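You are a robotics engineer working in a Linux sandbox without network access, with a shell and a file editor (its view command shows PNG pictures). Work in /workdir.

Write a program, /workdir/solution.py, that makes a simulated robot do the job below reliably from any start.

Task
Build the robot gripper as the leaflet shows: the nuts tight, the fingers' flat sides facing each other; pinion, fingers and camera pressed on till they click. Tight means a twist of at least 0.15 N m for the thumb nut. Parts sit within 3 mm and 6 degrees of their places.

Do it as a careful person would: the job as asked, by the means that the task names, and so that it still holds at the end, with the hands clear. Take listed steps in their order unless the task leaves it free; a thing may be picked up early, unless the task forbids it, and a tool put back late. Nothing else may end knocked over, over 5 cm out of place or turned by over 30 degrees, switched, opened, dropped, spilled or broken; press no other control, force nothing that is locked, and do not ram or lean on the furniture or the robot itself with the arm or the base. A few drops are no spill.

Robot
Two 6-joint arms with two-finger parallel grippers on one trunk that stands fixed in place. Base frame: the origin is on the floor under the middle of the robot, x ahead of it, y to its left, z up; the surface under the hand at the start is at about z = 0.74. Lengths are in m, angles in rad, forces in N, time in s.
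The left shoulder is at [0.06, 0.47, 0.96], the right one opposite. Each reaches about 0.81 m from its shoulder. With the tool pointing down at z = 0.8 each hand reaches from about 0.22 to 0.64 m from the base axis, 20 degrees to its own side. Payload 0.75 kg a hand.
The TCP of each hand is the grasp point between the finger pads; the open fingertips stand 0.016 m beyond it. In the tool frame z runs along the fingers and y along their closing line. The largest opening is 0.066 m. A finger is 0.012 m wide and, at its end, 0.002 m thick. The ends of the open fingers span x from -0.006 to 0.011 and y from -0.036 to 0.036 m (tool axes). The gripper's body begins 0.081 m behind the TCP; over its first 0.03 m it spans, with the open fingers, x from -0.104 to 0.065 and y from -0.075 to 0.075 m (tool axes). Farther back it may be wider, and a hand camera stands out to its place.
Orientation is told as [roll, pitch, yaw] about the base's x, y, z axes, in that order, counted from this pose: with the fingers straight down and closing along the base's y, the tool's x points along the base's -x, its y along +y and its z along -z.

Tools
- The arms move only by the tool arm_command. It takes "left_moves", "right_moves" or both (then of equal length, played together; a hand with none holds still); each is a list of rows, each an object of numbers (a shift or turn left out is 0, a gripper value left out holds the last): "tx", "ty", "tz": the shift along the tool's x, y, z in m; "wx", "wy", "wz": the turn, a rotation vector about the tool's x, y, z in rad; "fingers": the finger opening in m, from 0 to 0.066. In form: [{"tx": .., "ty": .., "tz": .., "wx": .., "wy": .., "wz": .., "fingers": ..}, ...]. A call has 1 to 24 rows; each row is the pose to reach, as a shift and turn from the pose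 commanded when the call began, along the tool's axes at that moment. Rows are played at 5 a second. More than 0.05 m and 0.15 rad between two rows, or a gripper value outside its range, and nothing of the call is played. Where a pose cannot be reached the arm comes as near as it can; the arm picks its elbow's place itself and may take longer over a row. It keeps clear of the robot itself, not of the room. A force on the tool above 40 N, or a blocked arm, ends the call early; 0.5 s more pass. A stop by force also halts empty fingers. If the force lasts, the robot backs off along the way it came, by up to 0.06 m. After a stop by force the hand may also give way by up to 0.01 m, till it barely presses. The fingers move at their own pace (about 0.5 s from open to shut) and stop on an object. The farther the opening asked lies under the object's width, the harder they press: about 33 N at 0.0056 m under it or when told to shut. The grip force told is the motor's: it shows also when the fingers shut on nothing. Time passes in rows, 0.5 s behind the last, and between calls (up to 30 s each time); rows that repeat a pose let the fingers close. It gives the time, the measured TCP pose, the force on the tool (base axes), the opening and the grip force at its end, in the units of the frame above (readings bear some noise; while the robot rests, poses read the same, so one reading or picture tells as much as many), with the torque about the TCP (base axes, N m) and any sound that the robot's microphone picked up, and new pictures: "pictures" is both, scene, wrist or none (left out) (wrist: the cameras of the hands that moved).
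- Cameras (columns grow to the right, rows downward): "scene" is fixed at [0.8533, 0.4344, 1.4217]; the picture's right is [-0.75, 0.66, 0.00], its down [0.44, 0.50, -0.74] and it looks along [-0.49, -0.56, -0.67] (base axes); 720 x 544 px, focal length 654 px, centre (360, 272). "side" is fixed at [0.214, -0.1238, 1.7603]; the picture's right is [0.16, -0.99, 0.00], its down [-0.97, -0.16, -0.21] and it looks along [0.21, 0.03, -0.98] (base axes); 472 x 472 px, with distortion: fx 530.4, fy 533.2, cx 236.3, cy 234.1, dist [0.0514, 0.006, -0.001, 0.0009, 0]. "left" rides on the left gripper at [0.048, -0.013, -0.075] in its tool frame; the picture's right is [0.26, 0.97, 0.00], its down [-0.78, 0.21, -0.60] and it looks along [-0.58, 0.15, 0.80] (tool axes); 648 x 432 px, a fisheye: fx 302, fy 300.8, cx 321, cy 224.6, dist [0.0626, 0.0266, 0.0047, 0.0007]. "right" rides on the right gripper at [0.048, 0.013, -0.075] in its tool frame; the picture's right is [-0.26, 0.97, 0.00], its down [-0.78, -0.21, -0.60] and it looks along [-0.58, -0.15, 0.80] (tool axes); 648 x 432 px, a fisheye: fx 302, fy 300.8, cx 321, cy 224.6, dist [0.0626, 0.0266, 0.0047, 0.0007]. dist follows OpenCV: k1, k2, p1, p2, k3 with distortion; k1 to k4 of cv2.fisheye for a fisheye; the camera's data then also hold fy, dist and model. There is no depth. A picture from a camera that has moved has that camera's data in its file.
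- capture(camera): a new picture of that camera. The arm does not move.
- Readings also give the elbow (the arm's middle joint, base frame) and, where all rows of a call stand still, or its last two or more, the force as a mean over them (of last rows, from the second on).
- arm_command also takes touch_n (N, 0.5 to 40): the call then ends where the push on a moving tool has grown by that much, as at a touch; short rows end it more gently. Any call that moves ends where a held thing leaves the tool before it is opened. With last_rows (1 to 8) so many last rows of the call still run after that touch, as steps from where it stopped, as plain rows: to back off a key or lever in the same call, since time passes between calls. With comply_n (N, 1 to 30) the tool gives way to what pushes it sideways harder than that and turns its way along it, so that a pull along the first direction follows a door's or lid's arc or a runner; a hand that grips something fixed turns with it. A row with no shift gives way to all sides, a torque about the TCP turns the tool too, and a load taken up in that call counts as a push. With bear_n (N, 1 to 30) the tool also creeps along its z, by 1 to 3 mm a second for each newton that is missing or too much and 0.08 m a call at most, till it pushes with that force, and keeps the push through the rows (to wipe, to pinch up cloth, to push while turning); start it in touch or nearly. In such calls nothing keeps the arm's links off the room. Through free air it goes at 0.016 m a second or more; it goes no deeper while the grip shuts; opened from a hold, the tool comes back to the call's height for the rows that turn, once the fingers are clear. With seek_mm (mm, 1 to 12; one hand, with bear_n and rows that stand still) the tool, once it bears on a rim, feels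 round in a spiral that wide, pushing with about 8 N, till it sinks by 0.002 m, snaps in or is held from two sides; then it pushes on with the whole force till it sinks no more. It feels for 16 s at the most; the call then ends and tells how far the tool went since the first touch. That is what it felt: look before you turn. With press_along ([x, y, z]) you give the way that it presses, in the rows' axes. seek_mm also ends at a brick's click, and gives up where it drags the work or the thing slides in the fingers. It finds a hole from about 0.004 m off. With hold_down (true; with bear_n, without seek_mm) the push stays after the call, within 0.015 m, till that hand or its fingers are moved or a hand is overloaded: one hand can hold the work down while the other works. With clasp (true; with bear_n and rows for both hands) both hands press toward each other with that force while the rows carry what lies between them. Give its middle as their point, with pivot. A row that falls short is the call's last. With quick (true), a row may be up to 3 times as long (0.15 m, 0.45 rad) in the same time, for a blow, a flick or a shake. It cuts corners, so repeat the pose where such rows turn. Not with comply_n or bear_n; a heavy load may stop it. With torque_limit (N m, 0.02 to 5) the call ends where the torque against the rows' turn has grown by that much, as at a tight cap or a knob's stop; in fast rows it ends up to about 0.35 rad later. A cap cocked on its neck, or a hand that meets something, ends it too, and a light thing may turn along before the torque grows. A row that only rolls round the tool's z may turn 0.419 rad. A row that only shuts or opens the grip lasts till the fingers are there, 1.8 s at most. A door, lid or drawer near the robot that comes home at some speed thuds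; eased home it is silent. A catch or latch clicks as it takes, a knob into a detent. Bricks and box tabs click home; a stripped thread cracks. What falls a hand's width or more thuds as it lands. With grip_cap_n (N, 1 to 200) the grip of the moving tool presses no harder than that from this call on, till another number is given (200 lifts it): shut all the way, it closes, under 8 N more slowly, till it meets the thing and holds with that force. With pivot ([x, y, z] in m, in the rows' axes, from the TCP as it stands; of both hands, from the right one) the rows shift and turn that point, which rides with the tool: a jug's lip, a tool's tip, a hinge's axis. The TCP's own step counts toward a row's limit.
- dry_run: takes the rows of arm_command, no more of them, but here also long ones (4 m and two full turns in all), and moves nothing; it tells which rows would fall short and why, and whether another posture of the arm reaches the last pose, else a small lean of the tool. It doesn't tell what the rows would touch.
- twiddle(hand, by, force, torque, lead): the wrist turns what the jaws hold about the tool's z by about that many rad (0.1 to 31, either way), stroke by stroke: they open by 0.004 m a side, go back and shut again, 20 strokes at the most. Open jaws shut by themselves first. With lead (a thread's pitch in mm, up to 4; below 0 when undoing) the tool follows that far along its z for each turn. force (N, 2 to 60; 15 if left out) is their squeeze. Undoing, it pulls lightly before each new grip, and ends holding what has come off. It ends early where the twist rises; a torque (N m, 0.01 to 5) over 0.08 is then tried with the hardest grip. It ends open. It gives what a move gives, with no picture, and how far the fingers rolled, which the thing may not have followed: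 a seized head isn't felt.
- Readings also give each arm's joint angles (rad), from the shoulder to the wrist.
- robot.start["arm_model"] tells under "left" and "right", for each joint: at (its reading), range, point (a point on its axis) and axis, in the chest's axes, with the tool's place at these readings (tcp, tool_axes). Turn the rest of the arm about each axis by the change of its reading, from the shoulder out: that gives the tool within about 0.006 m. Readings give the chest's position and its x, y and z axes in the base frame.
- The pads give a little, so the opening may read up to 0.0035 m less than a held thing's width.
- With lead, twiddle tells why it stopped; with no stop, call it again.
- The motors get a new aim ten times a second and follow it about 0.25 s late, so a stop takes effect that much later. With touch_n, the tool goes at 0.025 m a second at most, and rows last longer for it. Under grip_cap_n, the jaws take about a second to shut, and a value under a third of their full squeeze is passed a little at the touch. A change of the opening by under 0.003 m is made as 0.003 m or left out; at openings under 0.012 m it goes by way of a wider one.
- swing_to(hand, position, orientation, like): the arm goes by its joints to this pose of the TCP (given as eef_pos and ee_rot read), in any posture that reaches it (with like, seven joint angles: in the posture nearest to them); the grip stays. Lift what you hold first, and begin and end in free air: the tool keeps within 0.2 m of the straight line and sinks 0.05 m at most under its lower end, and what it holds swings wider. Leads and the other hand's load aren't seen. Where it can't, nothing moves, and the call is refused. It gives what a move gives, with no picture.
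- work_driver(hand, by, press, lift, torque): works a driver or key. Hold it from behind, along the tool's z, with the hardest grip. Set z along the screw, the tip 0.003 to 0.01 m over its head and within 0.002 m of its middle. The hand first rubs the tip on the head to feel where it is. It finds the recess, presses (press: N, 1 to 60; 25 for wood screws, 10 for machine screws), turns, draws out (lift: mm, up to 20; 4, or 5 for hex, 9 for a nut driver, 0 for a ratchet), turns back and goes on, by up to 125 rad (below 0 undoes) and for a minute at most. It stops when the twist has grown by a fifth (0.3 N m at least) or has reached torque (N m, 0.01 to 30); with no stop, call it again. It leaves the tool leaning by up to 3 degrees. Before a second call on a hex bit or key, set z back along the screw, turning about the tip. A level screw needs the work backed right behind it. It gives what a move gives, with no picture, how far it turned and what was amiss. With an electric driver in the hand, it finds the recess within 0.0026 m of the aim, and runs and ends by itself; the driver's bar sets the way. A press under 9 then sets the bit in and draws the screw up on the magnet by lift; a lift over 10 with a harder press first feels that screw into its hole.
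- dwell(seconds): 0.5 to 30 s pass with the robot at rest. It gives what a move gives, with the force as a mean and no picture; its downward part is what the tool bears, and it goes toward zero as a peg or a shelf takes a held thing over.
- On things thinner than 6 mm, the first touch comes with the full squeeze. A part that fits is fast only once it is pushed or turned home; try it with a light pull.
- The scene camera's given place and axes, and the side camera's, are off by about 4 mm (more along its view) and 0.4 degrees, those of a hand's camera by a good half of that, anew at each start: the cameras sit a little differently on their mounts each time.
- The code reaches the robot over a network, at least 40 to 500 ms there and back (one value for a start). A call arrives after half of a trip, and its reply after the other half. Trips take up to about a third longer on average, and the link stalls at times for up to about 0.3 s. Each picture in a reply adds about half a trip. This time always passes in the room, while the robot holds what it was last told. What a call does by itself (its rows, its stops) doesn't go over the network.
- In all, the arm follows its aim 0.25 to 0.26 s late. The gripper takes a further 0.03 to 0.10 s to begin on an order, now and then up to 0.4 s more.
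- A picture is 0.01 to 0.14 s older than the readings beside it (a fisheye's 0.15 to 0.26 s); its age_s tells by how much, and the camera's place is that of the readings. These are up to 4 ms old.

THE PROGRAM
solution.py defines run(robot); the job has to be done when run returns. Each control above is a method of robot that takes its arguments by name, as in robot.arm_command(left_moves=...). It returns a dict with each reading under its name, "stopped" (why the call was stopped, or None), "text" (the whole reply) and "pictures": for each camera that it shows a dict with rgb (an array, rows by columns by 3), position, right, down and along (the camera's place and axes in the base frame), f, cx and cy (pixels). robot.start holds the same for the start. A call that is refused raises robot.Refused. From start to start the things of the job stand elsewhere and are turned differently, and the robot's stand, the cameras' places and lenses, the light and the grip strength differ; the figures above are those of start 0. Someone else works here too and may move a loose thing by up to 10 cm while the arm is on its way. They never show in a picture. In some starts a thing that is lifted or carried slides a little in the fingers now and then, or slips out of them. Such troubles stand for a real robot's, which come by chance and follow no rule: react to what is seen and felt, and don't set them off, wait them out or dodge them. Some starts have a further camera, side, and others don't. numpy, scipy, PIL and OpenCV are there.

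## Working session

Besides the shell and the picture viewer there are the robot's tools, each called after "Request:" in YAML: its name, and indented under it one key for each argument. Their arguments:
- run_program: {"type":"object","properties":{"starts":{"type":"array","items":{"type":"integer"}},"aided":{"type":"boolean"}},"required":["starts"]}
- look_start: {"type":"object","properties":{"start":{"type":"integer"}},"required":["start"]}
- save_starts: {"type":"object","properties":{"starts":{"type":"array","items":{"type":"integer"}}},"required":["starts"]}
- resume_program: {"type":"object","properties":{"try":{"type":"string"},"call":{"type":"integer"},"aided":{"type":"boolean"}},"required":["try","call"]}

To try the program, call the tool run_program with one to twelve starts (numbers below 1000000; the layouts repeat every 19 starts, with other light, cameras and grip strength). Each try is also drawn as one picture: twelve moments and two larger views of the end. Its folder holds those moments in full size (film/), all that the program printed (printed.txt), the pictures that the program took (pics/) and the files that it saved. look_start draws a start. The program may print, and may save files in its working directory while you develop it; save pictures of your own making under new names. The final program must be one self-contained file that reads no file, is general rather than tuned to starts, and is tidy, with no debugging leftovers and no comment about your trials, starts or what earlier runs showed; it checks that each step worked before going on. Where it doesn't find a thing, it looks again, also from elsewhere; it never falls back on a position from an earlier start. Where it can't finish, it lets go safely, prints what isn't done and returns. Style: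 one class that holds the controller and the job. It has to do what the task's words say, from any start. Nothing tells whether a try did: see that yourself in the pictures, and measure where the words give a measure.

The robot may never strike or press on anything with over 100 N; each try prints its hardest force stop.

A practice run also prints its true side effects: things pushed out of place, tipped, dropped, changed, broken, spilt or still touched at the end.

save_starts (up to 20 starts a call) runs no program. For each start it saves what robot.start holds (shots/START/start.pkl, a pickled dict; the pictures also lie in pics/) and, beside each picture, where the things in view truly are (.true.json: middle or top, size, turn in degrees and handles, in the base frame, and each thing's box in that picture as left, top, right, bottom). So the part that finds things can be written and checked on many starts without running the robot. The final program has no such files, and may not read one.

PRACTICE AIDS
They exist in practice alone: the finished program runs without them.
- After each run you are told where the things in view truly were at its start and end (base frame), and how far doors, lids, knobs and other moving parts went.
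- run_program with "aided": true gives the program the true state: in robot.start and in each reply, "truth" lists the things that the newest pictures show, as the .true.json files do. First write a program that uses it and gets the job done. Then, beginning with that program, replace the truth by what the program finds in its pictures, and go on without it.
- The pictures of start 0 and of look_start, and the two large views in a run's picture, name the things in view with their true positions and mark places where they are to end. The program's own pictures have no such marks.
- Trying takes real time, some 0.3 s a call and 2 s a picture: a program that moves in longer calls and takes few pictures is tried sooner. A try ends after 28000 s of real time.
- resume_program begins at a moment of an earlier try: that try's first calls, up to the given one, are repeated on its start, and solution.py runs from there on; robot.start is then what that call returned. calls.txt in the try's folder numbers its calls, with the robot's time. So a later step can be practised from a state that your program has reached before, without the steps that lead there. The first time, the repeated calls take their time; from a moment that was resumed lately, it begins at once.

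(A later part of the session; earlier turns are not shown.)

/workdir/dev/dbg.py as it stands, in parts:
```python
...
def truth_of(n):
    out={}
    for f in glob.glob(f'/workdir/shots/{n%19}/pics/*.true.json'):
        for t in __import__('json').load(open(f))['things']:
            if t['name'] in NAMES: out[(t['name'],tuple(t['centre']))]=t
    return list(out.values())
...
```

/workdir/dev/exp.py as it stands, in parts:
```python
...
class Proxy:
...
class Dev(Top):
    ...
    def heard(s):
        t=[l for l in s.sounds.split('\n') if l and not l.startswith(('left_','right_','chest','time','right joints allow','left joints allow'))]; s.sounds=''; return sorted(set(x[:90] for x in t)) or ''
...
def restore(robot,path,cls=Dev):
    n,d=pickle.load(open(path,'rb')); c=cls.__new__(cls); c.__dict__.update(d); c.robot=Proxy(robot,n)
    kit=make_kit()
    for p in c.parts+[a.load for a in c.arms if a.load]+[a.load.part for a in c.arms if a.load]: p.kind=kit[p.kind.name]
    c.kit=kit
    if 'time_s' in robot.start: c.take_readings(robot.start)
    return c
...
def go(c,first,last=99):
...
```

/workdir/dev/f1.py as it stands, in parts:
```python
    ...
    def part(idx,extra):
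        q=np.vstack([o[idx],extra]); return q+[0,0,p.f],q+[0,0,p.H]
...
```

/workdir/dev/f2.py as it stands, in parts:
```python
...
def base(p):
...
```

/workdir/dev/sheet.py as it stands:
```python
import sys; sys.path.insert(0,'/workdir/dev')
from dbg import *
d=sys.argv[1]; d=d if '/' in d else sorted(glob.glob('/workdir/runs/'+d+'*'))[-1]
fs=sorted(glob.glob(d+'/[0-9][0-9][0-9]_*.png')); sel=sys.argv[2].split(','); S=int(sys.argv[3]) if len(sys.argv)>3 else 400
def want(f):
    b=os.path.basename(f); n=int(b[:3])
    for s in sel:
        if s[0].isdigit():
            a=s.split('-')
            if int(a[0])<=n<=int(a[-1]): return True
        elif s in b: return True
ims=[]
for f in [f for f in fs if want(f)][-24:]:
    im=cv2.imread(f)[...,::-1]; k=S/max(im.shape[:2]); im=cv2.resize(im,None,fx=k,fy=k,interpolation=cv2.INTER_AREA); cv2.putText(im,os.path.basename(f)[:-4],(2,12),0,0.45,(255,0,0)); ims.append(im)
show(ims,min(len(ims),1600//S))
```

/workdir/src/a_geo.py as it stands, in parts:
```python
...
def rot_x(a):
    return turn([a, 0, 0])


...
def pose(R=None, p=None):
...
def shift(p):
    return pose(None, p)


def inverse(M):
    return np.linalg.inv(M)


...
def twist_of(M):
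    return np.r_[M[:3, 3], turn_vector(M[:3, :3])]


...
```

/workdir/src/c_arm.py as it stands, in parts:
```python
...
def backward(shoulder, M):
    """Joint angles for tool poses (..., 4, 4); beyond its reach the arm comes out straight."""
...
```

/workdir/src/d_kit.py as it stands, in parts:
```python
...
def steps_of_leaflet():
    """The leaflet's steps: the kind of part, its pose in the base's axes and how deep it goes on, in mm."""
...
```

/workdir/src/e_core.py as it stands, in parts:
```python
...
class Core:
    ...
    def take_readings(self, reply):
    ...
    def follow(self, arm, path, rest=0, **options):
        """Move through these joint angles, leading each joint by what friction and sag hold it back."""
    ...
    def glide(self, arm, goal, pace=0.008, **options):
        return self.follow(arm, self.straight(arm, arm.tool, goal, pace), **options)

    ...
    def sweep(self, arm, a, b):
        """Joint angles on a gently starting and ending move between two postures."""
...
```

Request:
resume_program:
  try: "027_start0"
  call: 232
  aided: true

```text
start 0: the program ran to its end; ended at 687 s after 15 calls; force stops 0; side effects: none; picture: runs/028_start0/film.png
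truly, at the start (base frame, m): servo middle [0.559, -0.009, 0.776], turned 127.0 degrees; rack track middle [0.348, 0.115, 0.758], turned -90.0 degrees; rack middle [0.328, -0.158, 0.763], turned 104.0 degrees; keeper strip middle [0.506, 0.115, 0.764], turned -90.0 degrees; fingertip pad middle [0.375, -0.343, 0.761], turned -147.0 degrees; rack middle [0.359, -0.423, 0.763], turned -11.0 degrees; keeper strip middle [0.552, 0.115, 0.764], turned -90.0 degrees; fingertip pad middle [0.294, -0.239, 0.761], turned -22.0 degrees; pinion middle [0.386, 0.238, 0.758], turned 90.0 degrees; finger middle [0.433, -0.255, 0.782], turned -90.0 degrees; finger middle [0.433, -0.31, 0.782], turned -90.0 degrees; thumb nut middle [0.538, -0.343, 0.758], turned -116.0 degrees; thumb nut middle [0.54, -0.073, 0.758], turned -53.0 degrees; thumb nut middle [0.478, -0.407, 0.758], turned 142.0 degrees; thumb nut middle [0.526, -0.242, 0.758], turned -81.0 degrees; wrist camera middle [0.476, 0.259, 0.771], turned 28.0 degrees
truly, at the end (base frame, m): rack track middle [0.464, -0.1, 0.8], turned -90.0 degrees; rack middle [0.468, -0.114, 0.811], turned 90.0 degrees; keeper strip middle [0.486, -0.1, 0.809], turned 90.0 degrees; fingertip pad middle [0.375, -0.343, 0.761], turned -147.0 degrees; rack middle [0.459, -0.089, 0.811], turned -90.0 degrees; keeper strip middle [0.441, -0.1, 0.809], turned -89.0 degrees; fingertip pad middle [0.295, -0.239, 0.761], turned -22.0 degrees; pinion middle [0.463, -0.1, 0.809], turned -175.0 degrees; finger middle [0.433, -0.255, 0.782], turned -90.0 degrees; finger middle [0.433, -0.31, 0.782], turned -90.0 degrees; thumb nut middle [0.538, -0.343, 0.758], turned -116.0 degrees; thumb nut middle [0.54, -0.073, 0.758], turned -53.0 degrees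; thumb nut middle [0.486, -0.162, 0.819], turned 132.0 degrees; thumb nut middle [0.526, -0.242, 0.758], turned -81.0 degrees; wrist camera middle [0.476, 0.259, 0.771], turned 28.0 degrees; wrist frame middle [0.447, -0.1, 0.784], turned -90.0 degrees
[148.0]
0.01 turned -0.000 lag 0.037 0.11 [148.0] 
0.02 turned 0.002 lag 0.044 0.15 [148.0] 
0.03 turned 0.008 lag 0.048 0.23 [147.0] 
0.04 turned 0.013 lag 0.053 0.19 [147.0] 
0.05 turned 0.021 lag 0.055 0.27 [147.0] 
0.07 turned 0.031 lag 0.065 0.32 [146.0] 
0.1 turned 0.058 lag 0.069 0.39 [145.0] 
0.15 turned 0.100 lag 0.076 0.45 [143.0] 
0.25 turned 0.198 lag 0.079 0.44 [140.0] 
0.4 turned 0.358 lag 0.069 0.4 [139.0] 
0.7 turned 0.685 lag 0.042 0.17 [139.0] 
1.2 turned 1.216 lag 0.010 -0.06 [131.0] 
[132.0]
```

```bash
cd /workdir
ls runs/028_start0/film; python -c "
import cv2; im=cv2.imread('runs/028_start0/film.png'); print(im.shape); h=im.shape[0]; cv2.imwrite('tmp/a.png',im[int(h*0.55):])"; ls tmp | head -50
```

```text
00_504s.png
01_532s.png
02_532s.png
03_563s.png
04_563s.png
05_596s.png
06_596s.png
07_630s.png
08_630s.png
09_663s.png
10_663s.png
11_687s.png
(1000, 1280, 3)
a.png
b.png
close.pkl
col.pkl
f4.txt
m0.png
m1.png
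stock1.pkl
stock12.pkl
```

View /workdir/tmp/a.png

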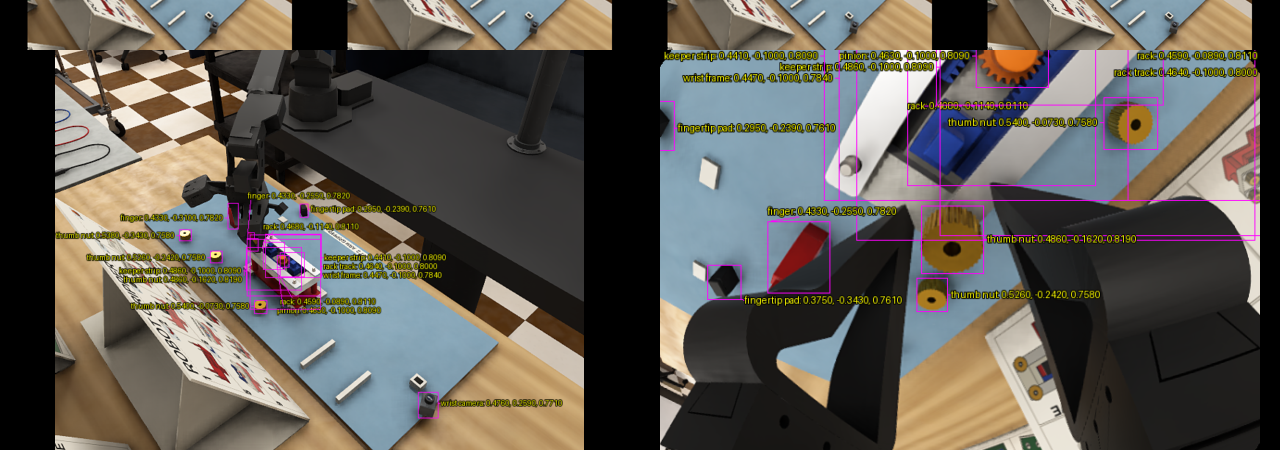

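```bash
cd /workdir; cat dev/lf.py; ls runs/00[1-9]*/ | head -120 | tr '\n' ' '
```

```text
from dims import *
import glob
fs=sorted(glob.glob('../runs/004_start0/pics/*t.png'))[2:]
c=lib.load(fs[10])
def px(X,Y): return [647-((X-1500+.5)/1.25-.5+130),431-((Y-378+.5)/1.25-.5+130)]
r=c.rc([px(1593,618),px(1801,571),px(1819,658),px(1583,693)]); r=r[:,:2]/r[:,2:]
K=8
dst=np.array([[-62,-22.5],[62,-22.5],[62,22.5],[-62,22.5]])*K+[80*K,40*K]
H=cv2.getPerspectiveTransform(dst.astype('f4'),r.astype('f4'))
g=np.stack(np.meshgrid(np.arange(160*K),np.arange(100*K)),-1).astype(float)
q=np.concatenate([g,np.ones(g.shape[:2]+(1,))],-1)@H.T; q/=q[...,2:]
im=cv2.remap(c.rgb,c.pc(q).astype('f4'),None,cv2.INTER_CUBIC); im=lib.up(im,1,0.7)
for x in range(-70,80,10): cv2.line(im,((80+x)*K,38*K),((80+x)*K,39*K),(0,255,0),1); cv2.putText(im,str(x),((80+x)*K-10,8*K),0,0.5,(0,160,0))
c=lib.load(fs[1]); im2=lib.up(c.rgb[::-1,::-1][190:340,250:440],4,0.7)
c=lib.load(fs[7]); 
show([im[:700],im2],2,W=2000)
runs/002_start1/: pics  runs/003_start0/: calls.txt film film.png pics printed.txt solution.py  runs/004_start0/: calls.txt film film.png pics printed.txt solution.py  runs/005_start0/: base0.pkl base1.pkl base2.pkl base3.pkl calls.txt cam0.pkl cam1.pkl cam2.pkl film film.png finger0.pkl finger1.pkl finger2.pkl finger3.pkl keeper0.pkl keeper1.pkl keeper2.pkl nut0.pkl pad0.pkl pad1.pkl pad2.pkl pad3.pkl pics pinion0.pkl pinion1.pkl pinion2.pkl printed.txt rack0.pkl rack1.pkl rack2.pkl rack3.pkl servo0.pkl servo1.pkl servo2.pkl solution.py track0.pkl track1.pkl track2.pkl  runs/006_start0/: calls.txt film film.png fr.pkl pics printed.txt solution.py  runs/006_start1/: calls.txt film film.png fr.pkl pics printed.txt solution.py  runs/006_start2/: calls.txt film film.png fr.pkl pics printed.txt solution.py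  runs/007_start0/: calls.txt film film.png fr.pkl grip0.pkl grip1.pkl grip2.pkl nut0.pkl nut1.pkl nut4.pkl open0.pkl open10.pkl open20.pkl open35.pkl open50.pkl open66.pkl pad0.pkl pad1.pkl pad4.pkl pics printed.txt rack0.pkl rack1.pkl rack2.pkl rack3.pkl rack4.pkl solution.py  runs/008_start11/: calls.txt film film.png nut90_0.pkl 
```

```bash
cd /workdir; python - <<'E'
import cv2,glob,numpy as np
fs=sorted(glob.glob('runs/004_start0/pics/*t.png'))[2:]
print(len(fs))
ims=[cv2.imread(f)[::-1,::-1] for f in fs[:12]]
ims=[cv2.resize(i[40:330,100:560],None,fx=1.15,fy=1.15,interpolation=cv2.INTER_CUBIC) for i in ims]
while len(ims)%3: ims.append(ims[0]*0)
cv2.imwrite('tmp/a.png',np.vstack([np.hstack(ims[i:i+3]) for i in range(0,len(ims),3)]))
E
```

```text
12
```

View /workdir/tmp/a.png

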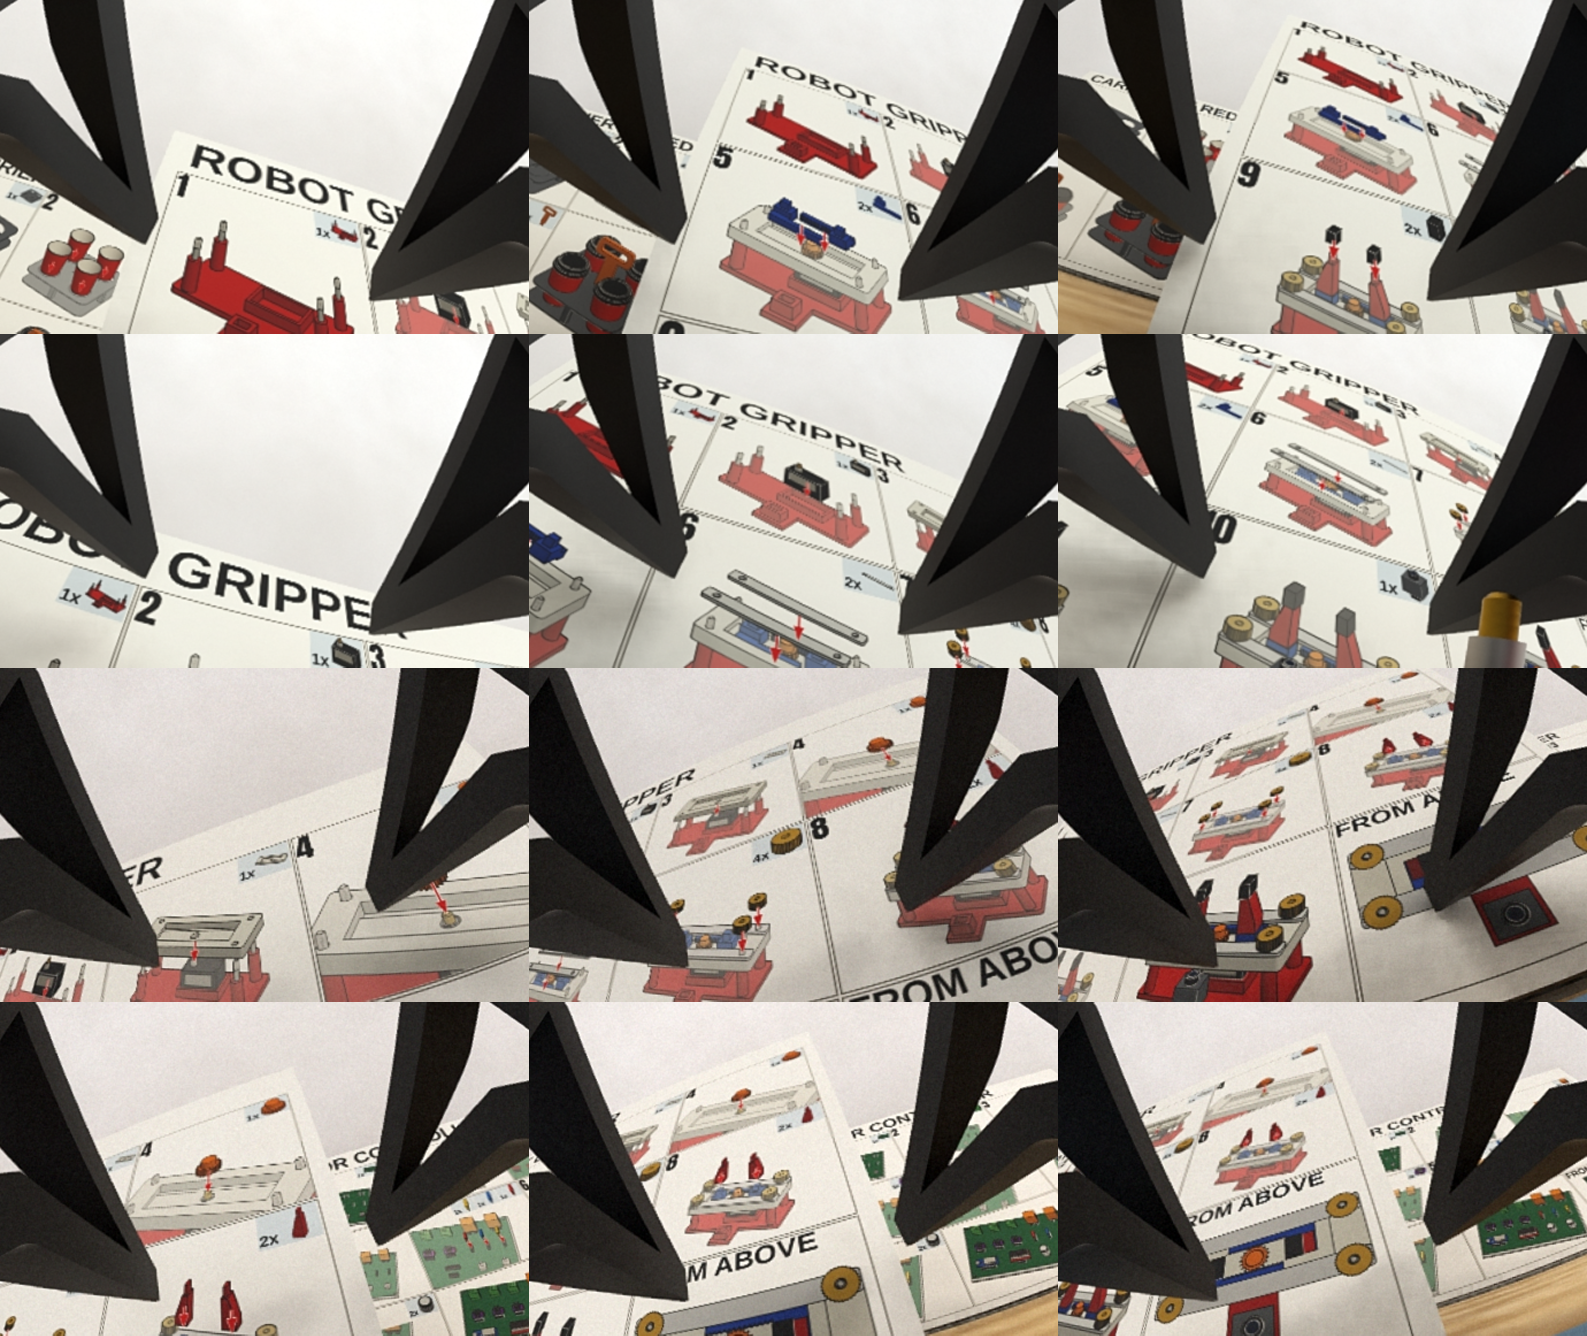

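```bash
cd /workdir; python - <<'E'
import sys; sys.path.insert(0,'/workdir/dev')
from dbg import *
for n in range(19):
    print(n,[(t['name'][:8],round(t['tilt'])) for t in truth_of(n) if abs(t['tilt']-(11 if t['name']=='rack' else 0))>4])
E
cat > solution.py <<'E'
import sys; sys.path.insert(0,'/workdir/dev')
from exp import *
class D(Dev):
    def inspect(s,part):
        r=Dev.inspect(s,part)
        if part.kind.name=='pad' and part.pose[2,2]<-0.9: part.pose=part.pose@pose(rot_x(np.pi),(0,0,0.0219))
        return r
def run(robot):
    c=restore(robot,'/workdir/runs/027_start0/ck_tight8.pkl',D); c.quiet=('hold','assembly','hover','down','inspect')
    st=steps_of_leaflet()[8]; arm=c.arms[c.cur]
    c.parts.append(Rec(kind=c.kit['nut'],placed=True,place=st.place,pose=c.base@st.place))
    c.glide(arm,shift((0,0,0.04))@arm.tool)
    go(c,11,15)
E
```

```text
0 []
1 [('pinion', 102)]
2 [('fingerti', 90)]
3 [('thumb nu', 51)]
4 [('rack tra', 7)]
5 []
6 []
7 [('rack', 44), ('rack', 34)]
8 [('fingerti', 90), ('wrist ca', 90)]
9 []
10 []
11 [('pinion', 102), ('thumb nu', 90)]
12 [('pinion', 102), ('thumb nu', 180)]
13 [('thumb nu', 180)]
14 [('rack', 90)]
15 []
16 [('rack', 42), ('thumb nu', 43)]
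17 [('fingerti', 90), ('thumb nu', 90)]
18 [('rack', 23), ('pinion', 102)]
```

Request:
resume_program:
  try: "027_start0"
  call: 232

```text
start 0: the program ran to its end; ended at 933 s after 99 calls; force stops 0; side effects: none; picture: runs/029_start0/film.png
truly, at the start (base frame, m): servo middle [0.559, -0.009, 0.776], turned 127.0 degrees; rack track middle [0.348, 0.115, 0.758], turned -90.0 degrees; rack middle [0.328, -0.158, 0.763], turned 104.0 degrees; keeper strip middle [0.506, 0.115, 0.764], turned -90.0 degrees; fingertip pad middle [0.375, -0.343, 0.761], turned -147.0 degrees; rack middle [0.359, -0.423, 0.763], turned -11.0 degrees; keeper strip middle [0.552, 0.115, 0.764], turned -90.0 degrees; fingertip pad middle [0.294, -0.239, 0.761], turned -22.0 degrees; pinion middle [0.386, 0.238, 0.758], turned 90.0 degrees; finger middle [0.433, -0.255, 0.782], turned -90.0 degrees; finger middle [0.433, -0.31, 0.782], turned -90.0 degrees; thumb nut middle [0.538, -0.343, 0.758], turned -116.0 degrees; thumb nut middle [0.54, -0.073, 0.758], turned -53.0 degrees; thumb nut middle [0.478, -0.407, 0.758], turned 142.0 degrees; thumb nut middle [0.526, -0.242, 0.758], turned -81.0 degrees; wrist camera middle [0.476, 0.259, 0.771], turned 28.0 degrees
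truly, at the end (base frame, m): rack track middle [0.464, -0.1, 0.8], turned -90.0 degrees; rack middle [0.468, -0.111, 0.811], turned 91.0 degrees; keeper strip middle [0.486, -0.1, 0.809], turned 90.0 degrees; fingertip pad middle [0.464, -0.127, 0.874], turned 91.0 degrees; rack middle [0.459, -0.092, 0.811], turned -90.0 degrees; keeper strip middle [0.441, -0.099, 0.809], turned -90.0 degrees; fingertip pad middle [0.463, -0.075, 0.874], turned -90.0 degrees; pinion middle [0.464, -0.099, 0.809], turned -176.0 degrees; finger middle [0.464, -0.132, 0.848], turned 90.0 degrees; finger middle [0.463, -0.071, 0.848], turned -91.0 degrees; thumb nut middle [0.538, -0.343, 0.758], turned -116.0 degrees; thumb nut middle [0.54, -0.073, 0.758], turned -53.0 degrees; thumb nut middle [0.486, -0.161, 0.819], turned 148.0 degrees; thumb nut middle [0.526, -0.242, 0.758], turned -81.0 degrees; wrist camera middle [0.414, -0.1, 0.781], turned -90.0 degrees; wrist frame middle [0.447, -0.1, 0.784], turned -90.0 degrees
.64 0.62 
[260 737] try 2 [ 1.6 -0.6] z -0.7 [-0.2  0.   0.4] Fz 2.9 lag [ 2 15 -5  5 -2 30] sup 0.68 0.64 
[261 740] try 3 [0.7 0.2] z -2.5 [ 0.2  0.  -0.3] Fz 3.5 lag [ 1 16 -8  2  4 22] sup 0.66 0.62 
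[262 743] home [-0.6 -2.9 -0.8] [ 0.6 -0.8 -0. ] F [ 2.5  1.6 27.9] ['heard: snap']
[266 750] placed finger sup 0.45 n 250 [ 0.4 -0.1  1.2 -0.  -0.6 -2.3]
ck done12 266
[270 764] plan right True [0, 0]
[273 773] shut right [-2.6 -4.   0.1  0.  -0.4 -1.5] open 16.7 of 18.0 33.0
ck held13 274
[276 784] try 0 [-0.3 -2.3] z 3.2 [ 0.8 -0.4  1.6] Fz 2.3 lag [ 4 12  0  5 -1 27] sup 0.63 0.53 
[277 786] try 1 [-0.1  1.1] z -2.8 [0.2 0.5 0.1] Fz 4.3 lag [ 2 15  1  2  0 26] sup 0.60 0.56 
[278 791] home [-0.8 -0.5  0.3] [ 0.7  0.3 -0.1] F [ 5.2  4.5 32. ] 
[282 797] placed pad sup 0.74 n 122 [-0.4  0.4  1.4  0.4  0.6 -0.3]
ck done13 282
[286 811] plan right True [8, 8]
[290 823] shut right [-3.1 -3.1 -0.7  0.  -0.4 -1.4] open 16.7 of 18.0 33.0
ck held14 291
[293 832] try 0 [-2.5 -1.1] z 2.6 [-0.  -0.2  1.5] Fz 2.5 lag [  0  21 -17   5   8  30] sup 0.58 0.65 
[294 835] try 1 [0.5 1.5] z -0.2 [ 0.2 -0.5  0. ] Fz 12.1 lag [ 1 19 -3  2  3 26] sup 0.60 0.64 
[295 838] try 2 [ 0.3 -0.5] z -0.8 [-0.7  0.5  0.5] Fz 4.5 lag [ 1 16  0  5 -5 26] sup 0.63 0.63 
[296 841] try 3 [ 0.1 -0.2] z -1.0 [ 0.4 -0.1 -0.3] Fz 5.7 lag [ 2 20 -7  1  2 25] sup 0.65 0.63 
[297 844] try 4 [0.9 1. ] z 0.0 [ 0.  -0.1 -0. ] Fz 12.0 lag [ 2 19 -2 -1  2 26] sup 0.61 0.63 
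[298 847] try 5 [0.  0.8] z -0.3 [ 0.1  0.1 -0.1] Fz 10.3 lag [ 1 13  7  0 -7 25] sup 0.73 0.61 
[299 850] try 6 [0.8 0.1] z -1.9 [ 0.  -0.1  0.1] Fz 5.0 lag [ 2 14 -1  1 -2 25] sup 0.63 0.59 
[300 853] try 7 [-1.3 -1. ] z -4.6 [-0.1  0.7  0.1] Fz 2.9 lag [ 0 14 -2  2 -2 24] sup 0.72 0.63 
[301 856] home [-1.  -2.1  1.8] [-0.2  0.8 -0.5] F [ 1.4  0.8 28.6] 
[305 862] placed pad sup 0.68 n 122 [-0.5 -2.   2.2 -0.5  0.5  0.1]
ck done14 305
[309 877] plan left False [0, 0]
[312 887] shut left [-0.6 -0.2 -0.2 -0.  -0.4  0.2] open 24.8 of 26.0 32.5
[318 899] plan right True [0, 0]
[322 913] shut right [ 3.4 -5.7  2.6  0.4 -0.1 -1.2] open 24.8 of 26.0 32.8
ck held15 323
[325 920] try 0 [-2.3 -3.2] z 1.8 [0.1 0.4 1.2] Fz 2.3 lag [  3  18 -15   3   7  28] sup 0.52 0.58 
[326 924] try 1 [-1.  -0.3] z -2.1 [-0.1 -0.4  0.6] Fz 4.0 lag [  2  22 -17   4   5  27] sup 0.52 0.59 
[327 927] home [ 1.  -0.6 -1.4] [-0.1 -0.9  0.9] F [ 2.3  3.9 25.1] ['heard: snap']
[331 933] placed camera sup 0.72 n 286 [ 0.6 -0.  -0.5  0.3 -1.   0. ]
ck done15 331
```

```bash
cd /workdir
python dev/sheet.py 029 placed 530; grep -v -E ' (hold|assembly|hover|down) ' runs/029_start0/log.txt | head -32 | cut -c1-130
```

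```text
[234 667] inspect finger 0.99 rival 0.61 tilt 0 [ -31. -155.   32.]
[234 667] plan right True [0, 0]
[237 674] shut right [-0.5  2.   0.1 -0.2  0.1 -1.5] open 15.2 of 16.0 32.8
[241 686] try 0 [-0.9 -0.8] z 3.0 [-0.  -0.3  1.4] Fz 2.2 lag [ 0 17 -9  9  6 26] sup 0.71 0.67 
[242 689] try 1 [-1.   0.2] z -1.3 [0.1 0.3 0.1] Fz 7.2 lag [ 2 21 -7  2  0 26] sup 0.73 0.66 
[243 692] try 2 [1.1 0.2] z -1.0 [-0.2  0.3 -0.2] Fz 9.0 lag [ 3 15  3  4 -4 23] sup 0.73 0.69 
[244 695] try 3 [ 0.3 -0.2] z -1.7 [-0.1 -0.4  0.1] Fz 6.5 lag [ 1 16  1  6 -4 21] sup 0.72 0.68 
[245 698] try 4 [-0.1  0. ] z -2.9 [ 0.3  0.3 -0.1] Fz 2.9 lag [ 1 15 -4  4  3 26] sup 0.73 0.67 
[246 701] home [-0.1 -1.9 -0.4] [-0.8  0.3  0.1] F [ 0.5  0.6 31.6] ['heard: snap']
[250 707] placed finger sup 0.74 n 273 [ 0.1  1.3  1.5  0.1  0.3 -1.1]
[251 710] inspect finger 0.99 rival 0.67 tilt 0 [ -31. -210.   32.]
[251 710] plan right True [8, 8]
[255 722] shut right [ 2.   1.8  0.9  0.3  0.5 -1.5] open 14.9 of 16.0 32.9
[258 731] try 0 [-4.2 -1.4] z -0.3 [0.1 0.  1.4] Fz 0.4 lag [  0  16 -18   0   6  27] sup 0.68 0.63 
[259 734] try 1 [0.9 0.7] z -0.8 [-0.1 -0.4  0.2] Fz 2.9 lag [ 0 17 -9  2  3 25] sup 0.64 0.62 
[260 737] try 2 [ 1.6 -0.6] z -0.7 [-0.2  0.   0.4] Fz 2.9 lag [ 2 15 -5  5 -2 30] sup 0.68 0.64 
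[261 740] try 3 [0.7 0.2] z -2.5 [ 0.2  0.  -0.3] Fz 3.5 lag [ 1 16 -8  2  4 22] sup 0.66 0.62 
[262 743] home [-0.6 -2.9 -0.8] [ 0.6 -0.8 -0. ] F [ 2.5  1.6 27.9] ['heard: snap']
[266 750] placed finger sup 0.45 n 250 [ 0.4 -0.1  1.2 -0.  -0.6 -2.3]
[267 754] inspect pad 0.98 rival 0.95 tilt 0 [ -89. -242.   11.]
[269 760] inspect pad 1.00 rival 0.97 tilt 0 [ -89. -242.   11.]
[270 764] inspect pad 1.00 rival 0.96 tilt 0 [ -89. -242.   11.]
[270 764] plan right True [0, 0]
[273 773] shut right [-2.6 -4.   0.1  0.  -0.4 -1.5] open 16.7 of 18.0 33.0
[276 784] try 0 [-0.3 -2.3] z 3.2 [ 0.8 -0.4  1.6] Fz 2.3 lag [ 4 12  0  5 -1 27] sup 0.63 0.53 
[277 786] try 1 [-0.1  1.1] z -2.8 [0.2 0.5 0.1] Fz 4.3 lag [ 2 15  1  2  0 26] sup 0.60 0.56 
[278 791] home [-0.8 -0.5  0.3] [ 0.7  0.3 -0.1] F [ 5.2  4.5 32. ] 
[282 797] placed pad sup 0.74 n 122 [-0.4  0.4  1.4  0.4  0.6 -0.3]
[283 800] inspect pad 1.01 rival 0.98 tilt 0 [-169. -138.   11.]
[285 807] inspect pad 1.00 rival 0.97 tilt 0 [-169. -138.   11.]
[286 811] inspect pad 1.00 rival 0.96 tilt 0 [-169. -138.   11.]
[286 811] plan right True [8, 8]
```

View /workdir/tmp/a.png

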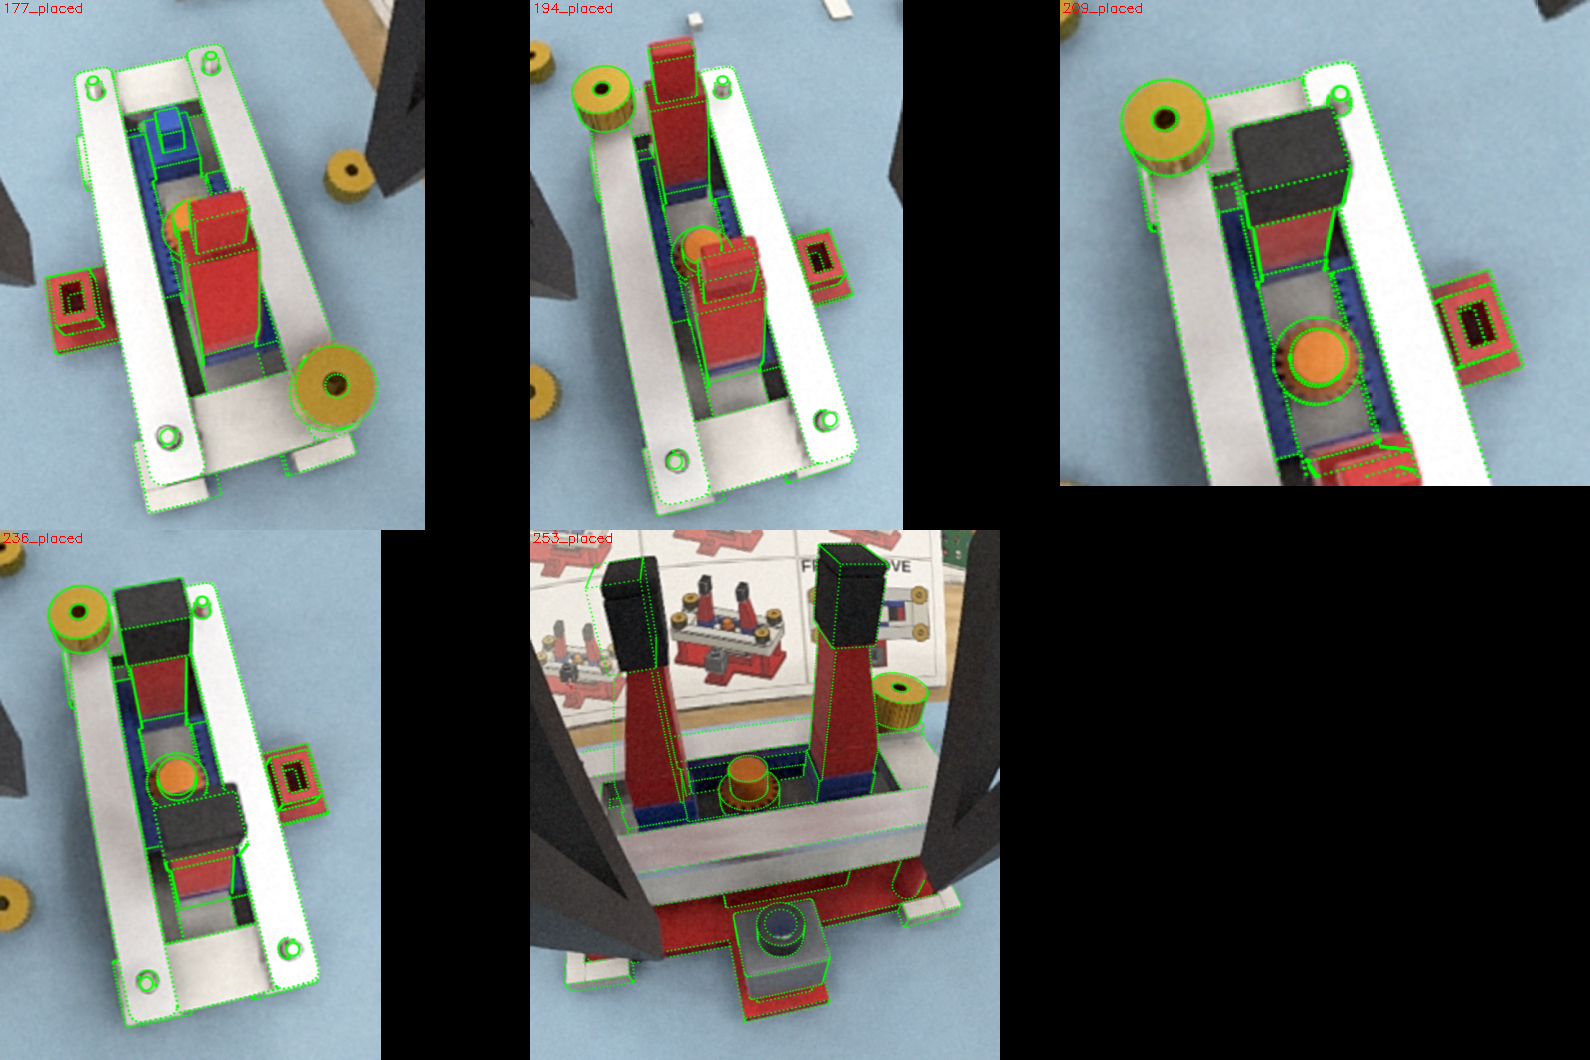

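```bash
cd /workdir; cat > solution.py <<'E'
import sys; sys.path.insert(0,'/workdir/dev')
from exp import *
def run(robot):
    c=Dev(Proxy(robot)); arm=c.arms[0]; arm.parked=True; c.arms[1].parked=True
    def anchor():
        t=c.reply['time_s']; M=arm.aim; p0=arm.read[:3,3]
        r=c.robot.swing_to(hand='right',position=[float(v) for v in M[:3,3]],orientation=[float(v) for v in Rotation.from_matrix(M[:3,:3]@DOWN.T).as_euler('xyz')],like=c.reply['right_joint angles'])
        c.take_readings(r); c.sounds+=r['text']; print('swing %.1f s'%(r['time_s']-t),((arm.read[:3,3]-p0)*1e3).round(1),(c.lag(arm)*1e3).round(),r['stopped'],c.heard())
    def tour():
        L=[]
        for p in ((0.42,-0.2,0.85),(0.5,-0.3,0.9),(0.35,-0.4,0.83),(0.46,-0.05,0.86),(0.3,-0.15,0.92)):
            for s in (1,-1):
                M=pose(DOWN,p); q=backward(arm.shoulder,M)
                c.follow(arm,c.sweep(arm,arm.q,q-s*0.04)+[q-s*0.04*k/3 for k in (2,1,0)],rest=1); L.append(c.lag(arm)*1e3)
        L=np.array(L); print('mid',((L[::2]+L[1::2])/2).round().tolist()); print('half',((L[::2]-L[1::2])/2).round().tolist())
    tour(); anchor(); tour()
    far=pose(DOWN,(0.56,-0.05,0.9)); d=inverse(arm.aim)@far
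    r=c.robot.arm_command(right_moves=[dict(zip(('tx','ty','tz','wx','wy','wz'),map(float,twist_of(d)*k/10))) for k in range(1,11)])
    c.take_readings(r); c.sounds+=r['text']; print(r['stopped'],[l for l in r['text'].split('\n') if not l.startswith(('left_','right_','chest','time'))],[k for k in r if not k.startswith(('left_','right_'))])
E
```

```text
(no output)
```

Request:
run_program:
  starts: [0]

```text
start 0: the program ran to its end; ended at 56 s after 22 calls; force stops 0; side effects: none; picture: runs/030_start0/film.png
truly, at the start (base frame, m): servo middle [0.559, -0.009, 0.776], turned 127.0 degrees; rack track middle [0.348, 0.115, 0.758], turned -90.0 degrees; rack middle [0.328, -0.158, 0.763], turned 104.0 degrees; keeper strip middle [0.506, 0.115, 0.764], turned -90.0 degrees; fingertip pad middle [0.375, -0.343, 0.761], turned -147.0 degrees; rack middle [0.359, -0.423, 0.763], turned -11.0 degrees; keeper strip middle [0.552, 0.115, 0.764], turned -90.0 degrees; fingertip pad middle [0.294, -0.239, 0.761], turned -22.0 degrees; pinion middle [0.386, 0.238, 0.758], turned 90.0 degrees; finger middle [0.433, -0.255, 0.782], turned -90.0 degrees; finger middle [0.433, -0.31, 0.782], turned -90.0 degrees; thumb nut middle [0.538, -0.343, 0.758], turned -116.0 degrees; thumb nut middle [0.54, -0.073, 0.758], turned -53.0 degrees; thumb nut middle [0.478, -0.407, 0.758], turned 142.0 degrees; thumb nut middle [0.526, -0.242, 0.758], turned -81.0 degrees; wrist camera middle [0.476, 0.259, 0.771], turned 28.0 degrees
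truly, at the end (base frame, m): servo middle [0.559, -0.009, 0.776], turned 127.0 degrees; rack track middle [0.348, 0.115, 0.758], turned -90.0 degrees; rack middle [0.328, -0.158, 0.763], turned 104.0 degrees; keeper strip middle [0.506, 0.115, 0.764], turned -90.0 degrees; fingertip pad middle [0.375, -0.343, 0.761], turned -147.0 degrees; rack middle [0.353, -0.392, 0.763], turned -7.0 degrees; keeper strip middle [0.552, 0.115, 0.764], turned -90.0 degrees; fingertip pad middle [0.294, -0.239, 0.761], turned -22.0 degrees; pinion middle [0.386, 0.238, 0.758], turned 90.0 degrees; finger middle [0.433, -0.255, 0.782], turned -90.0 degrees; finger middle [0.433, -0.31, 0.782], turned -90.0 degrees; thumb nut middle [0.538, -0.343, 0.758], turned -116.0 degrees; thumb nut middle [0.54, -0.073, 0.758], turned -53.0 degrees; thumb nut middle [0.478, -0.407, 0.758], turned 142.0 degrees; thumb nut middle [0.526, -0.242, 0.758], turned -81.0 degrees; wrist camera middle [0.476, 0.259, 0.771], turned 28.0 degrees
mid [[-1.0, -7.0, 3.0, 2.0, -1.0, -2.0], [2.0, -5.0, -3.0, -7.0, 1.0, 8.0], [-3.0, -3.0, -3.0, -16.0, 7.0, 7.0], [-2.0, -11.0, -1.0, -1.0, -3.0, 0.0], [1.0, 1.0, -3.0, 2.0, 1.0, 1.0]]
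half [[3.0, 17.0, 3.0, 2.0, 3.0, 3.0], [1.0, 17.0, 5.0, 5.0, 2.0, 1.0], [1.0, 12.0, 4.0, 2.0, 5.0, 3.0], [0.0, 14.0, 4.0, 2.0, 2.0, 3.0], [2.0, 11.0, 9.0, 3.0, 2.0, -1.0]]
swing 0.8 s [1.1 0.9 0.4] [ -0. -10.  -9.  -0.   3.   3.] None 
mid [[-2.0, -18.0, -5.0, 3.0, -2.0, -3.0], [-1.0, -22.0, -5.0, 1.0, -5.0, 1.0], [3.0, -15.0, -2.0, -2.0, -2.0, 3.0], [0.0, -18.0, -20.0, -1.0, 4.0, 2.0], [2.0, -13.0, -9.0, -1.0, -0.0, 1.0]]
half [[1.0, 13.0, 6.0, 4.0, 6.0, -0.0], [2.0, 15.0, 5.0, 1.0, 4.0, 4.0], [1.0, 11.0, 6.0, 5.0, 4.0, -5.0], [-0.0, 22.0, -7.0, -0.0, 9.0, 4.0], [1.0, 12.0, 7.0, 4.0, 4.0, 2.0]]
None ['right hand out of reach, approached as far as the arm can: row 8 (row 8: the arm is stretched; short by 0.012 m and 0.0 rad)', "right joints allow a turn about the tool's z of: [2.269, -3.665]"] ['stopped', 'text', 'time_s', 'right hand out of reach, approached as far as the arm can', "right joints allow a turn about the tool's z of", 'chest position', 'chest axes', 'pictures']
```

```bash
cd /workdir; cat > solution.py <<'E'
import sys; sys.path.insert(0,'/workdir/dev')
from exp import *
def run(robot):
    c=Dev(Proxy(robot)); c.arms[0].parked=True; c.arms[1].parked=True
    for arm in c.arms:
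        def anchor(dz):
            t=c.reply['time_s']; M=arm.aim=shift((0,0,dz))@arm.aim; p0=arm.read[:3,3]
            r=c.robot.swing_to(hand=arm.name,position=[float(v) for v in M[:3,3]],orientation=[float(v) for v in Rotation.from_matrix(M[:3,:3]@DOWN.T).as_euler('xyz')],like=c.reply[arm.name+'_joint angles'])
            c.take_readings(r); c.sounds+=r['text']; print('swing %.1f s'%(r['time_s']-t),((arm.read[:3,3]-p0)*1e3).round(1),(c.lag(arm)*1e3).round(),r['stopped'],c.heard())
        def tour():
            L=[]
            for p in ((0.42,0.2,0.88),(0.55,0.3,0.9),(0.33,0.3,0.9)):
                for s in (1,-1):
                    M=pose(DOWN,np.multiply(p,(1,arm.side,1))); q=backward(arm.shoulder,M)
                    c.follow(arm,c.sweep(arm,arm.q,q-s*0.04)+[q-s*0.04*k/3 for k in (2,1,0)],rest=1); L.append(c.lag(arm)*1e3)
            L=np.array(L); print('mid',((L[::2]+L[1::2])/2).round().astype(int).tolist(),'half',((L[::2]-L[1::2])/2).mean(0).round().astype(int).tolist())
        anchor(0); tour(); anchor(0.01); tour(); anchor(-0.01); tour()
E
```

```text
(no output)
```

Request:
run_program:
  starts: [0,5]

```text
start 0: the program ran to its end; ended at 94 s after 42 calls; force stops 0; side effects: none; picture: runs/031_start0/film.png
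truly, at the start (base frame, m): servo middle [0.559, -0.009, 0.776], turned 127.0 degrees; rack track middle [0.348, 0.115, 0.758], turned -90.0 degrees; rack middle [0.328, -0.158, 0.763], turned 104.0 degrees; keeper strip middle [0.506, 0.115, 0.764], turned -90.0 degrees; fingertip pad middle [0.375, -0.343, 0.761], turned -147.0 degrees; rack middle [0.359, -0.423, 0.763], turned -11.0 degrees; keeper strip middle [0.552, 0.115, 0.764], turned -90.0 degrees; fingertip pad middle [0.294, -0.239, 0.761], turned -22.0 degrees; pinion middle [0.386, 0.238, 0.758], turned 90.0 degrees; finger middle [0.433, -0.255, 0.782], turned -90.0 degrees; finger middle [0.433, -0.31, 0.782], turned -90.0 degrees; thumb nut middle [0.538, -0.343, 0.758], turned -116.0 degrees; thumb nut middle [0.54, -0.073, 0.758], turned -53.0 degrees; thumb nut middle [0.478, -0.407, 0.758], turned 142.0 degrees; thumb nut middle [0.526, -0.242, 0.758], turned -81.0 degrees; wrist camera middle [0.476, 0.259, 0.771], turned 28.0 degrees
truly, at the end (base frame, m): servo middle [0.559, -0.009, 0.776], turned 127.0 degrees; rack track middle [0.348, 0.115, 0.758], turned -90.0 degrees; rack middle [0.328, -0.158, 0.763], turned 104.0 degrees; keeper strip middle [0.506, 0.115, 0.764], turned -90.0 degrees; fingertip pad middle [0.375, -0.343, 0.761], turned -147.0 degrees; rack middle [0.359, -0.423, 0.763], turned -11.0 degrees; keeper strip middle [0.552, 0.115, 0.764], turned -90.0 degrees; fingertip pad middle [0.294, -0.239, 0.761], turned -22.0 degrees; pinion middle [0.386, 0.238, 0.758], turned 90.0 degrees; finger middle [0.433, -0.255, 0.782], turned -90.0 degrees; finger middle [0.433, -0.31, 0.782], turned -90.0 degrees; thumb nut middle [0.538, -0.343, 0.758], turned -116.0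 degrees; thumb nut middle [0.54, -0.073, 0.758], turned -53.0 degrees; thumb nut middle [0.478, -0.407, 0.758], turned 142.0 degrees; thumb nut middle [0.526, -0.242, 0.758], turned -81.0 degrees; wrist camera middle [0.476, 0.259, 0.771], turned 28.0 degrees
swing 1.5 s [ 0.1  0.  -2.6] [-0. -5. -0.  1.  1. -0.] None 
mid [[1, -16, -10, -1, 2, 1], [1, -20, -8, 0, -1, -1], [-2, -15, -7, 2, 1, -2]] half [3, 13, 7, 1, 3, 5]
swing 0.9 s [ 1.   0.3 10.2] [ -3. -24. -14.   1.   1.  -7.] None 
mid [[-1, -15, -14, 2, 6, -1], [1, -20, -12, 1, 3, 0], [-3, -12, -5, 3, -4, -2]] half [1, 14, 4, 2, 6, 2]
swing 0.9 s [ 5.   2.6 -1.6] [-2. -2. -0. -1. -2.  1.] None 
mid [[3, -19, -6, -1, -1, 3], [1, -22, -7, 1, 0, 0], [5, -9, -10, 0, -1, 6]] half [1, 13, 6, 3, 3, 1]
swing 0.9 s [ 0.2 -0.2 -3.2] [ 0. -7. -2. -0. -0.  2.] None 
mid [[0, -19, -5, 2, -3, -1], [0, -22, -6, 0, 1, -2], [-3, -12, -6, 1, -1, -4]] half [2, 14, 5, 2, 4, 2]
swing 0.8 s [ 0.1 -0.8 10.1] [ -4. -20. -16.  -1.   4.  -2.] None 
mid [[2, -16, -9, 0, -1, 0], [-2, -25, 2, 0, -6, -2], [0, -10, -12, 1, 2, 1]] half [4, 13, 4, 2, 6, 7]
swing 0.8 s [ 5.  -3.6 -0.6] [-4. -6. -0. -1. -6. -5.] None 
mid [[0, -18, -8, -1, 0, 1], [-1, -22, -11, 1, 3, 2], [-1, -13, -6, 0, 0, -1]] half [3, 14, 2, 2, 7, 5]

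start 5: the program ran to its end; ended at 95 s after 42 calls; force stops 0; side effects: none; picture: runs/031_start5/film.png
truly, at the start (base frame, m): servo middle [0.444, 0.032, 0.776], turned -175.0 degrees; rack track middle [0.348, 0.213, 0.758], turned -101.0 degrees; rack middle [0.562, -0.385, 0.763], turned -75.0 degrees; keeper strip middle [0.506, 0.115, 0.764], turned -90.0 degrees; fingertip pad middle [0.344, -0.221, 0.761], turned -52.0 degrees; rack middle [0.465, -0.352, 0.763], turned 14.0 degrees; keeper strip middle [0.552, 0.115, 0.764], turned -90.0 degrees; fingertip pad middle [0.387, -0.36, 0.761], turned -72.0 degrees; pinion middle [0.457, 0.133, 0.758], turned -112.0 degrees; finger middle [0.433, -0.255, 0.782], turned -90.0 degrees; finger middle [0.433, -0.31, 0.782], turned -90.0 degrees; thumb nut middle [0.525, -0.213, 0.758], turned 46.0 degrees; thumb nut middle [0.554, -0.109, 0.758], turned -105.0 degrees; thumb nut middle [0.373, -0.448, 0.758], turned -84.0 degrees; thumb nut middle [0.321, -0.453, 0.758], turned -81.0 degrees; wrist camera middle [0.583, -0.039, 0.761], turned -86.0 degrees
truly, at the end (base frame, m): servo middle [0.444, 0.032, 0.776], turned -175.0 degrees; rack track middle [0.348, 0.213, 0.758], turned -101.0 degrees; rack middle [0.562, -0.385, 0.763], turned -75.0 degrees; keeper strip middle [0.506, 0.115, 0.764], turned -90.0 degrees; fingertip pad middle [0.344, -0.221, 0.761], turned -52.0 degrees; rack middle [0.465, -0.352, 0.763], turned 14.0 degrees; keeper strip middle [0.552, 0.115, 0.764], turned -90.0 degrees; fingertip pad middle [0.387, -0.36, 0.761], turned -72.0 degrees; pinion middle [0.457, 0.133, 0.758], turned -112.0 degrees; finger middle [0.433, -0.255, 0.782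], turned -90.0 degrees; finger middle [0.433, -0.31, 0.782], turned -90.0 degrees; thumb nut middle [0.525, -0.213, 0.758], turned 46.0 degrees; thumb nut middle [0.554, -0.109, 0.758], turned -105.0 degrees; thumb nut middle [0.373, -0.448, 0.758], turned -84.0 degrees; thumb nut middle [0.321, -0.453, 0.758], turned -81.0 degrees; wrist camera middle [0.583, -0.039, 0.761], turned -86.0 degrees
swing 1.4 s [ 0.4  0.3 -1.6] [ 1. -4.  0. -2.  0.  2.] None 
mid [[1, -18, -9, 1, -1, 1], [0, -17, -12, -1, 5, -2], [1, -13, -5, 0, -1, 2]] half [2, 13, 4, 2, 2, 3]
swing 0.9 s [0.7 0.3 9. ] [ -2. -22. -15.  -2.   5.  -2.] None 
mid [[0, -17, -9, 2, 0, 0], [0, -20, -10, 1, 2, 0], [1, -15, -4, -1, -3, 4]] half [1, 13, 6, 4, 4, 0]
swing 0.8 s [ 4.2  2.6 -1.1] [-2. -5.  0. -2. -6.  3.] None 
mid [[-2, -19, -4, 4, -1, -3], [0, -22, -9, 0, 1, 0], [0, -10, -9, 0, 3, 2]] half [2, 13, 5, 3, 2, 1]
swing 0.8 s [ 0.2  0.4 -4.5] [ 1. -8. -1. -3. -0.  1.] None 
mid [[2, -19, -8, -4, 1, 2], [1, -24, -6, -2, -2, -3], [0, -12, -8, -1, 3, 0]] half [2, 14, 5, 3, 5, 3]
swing 0.9 s [ 1.1 -0.9  9.6] [ -1. -24. -16.  -5.   6.  -4.] None 
mid [[0, -18, -10, 0, -1, 0], [0, -23, -6, 1, 0, 3], [2, -10, -10, -1, 2, 0]] half [1, 14, 6, 3, 4, 2]
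swing 0.9 s [ 5.7 -3.4  0.2] [-0. -4.  2. -4. -7. -3.] None 
mid [[0, -16, -9, 0, 0, 1], [0, -22, -7, 0, -1, -1], [0, -15, -6, -1, -1, 2]] half [1, 12, 7, 3, 3, 2]
```

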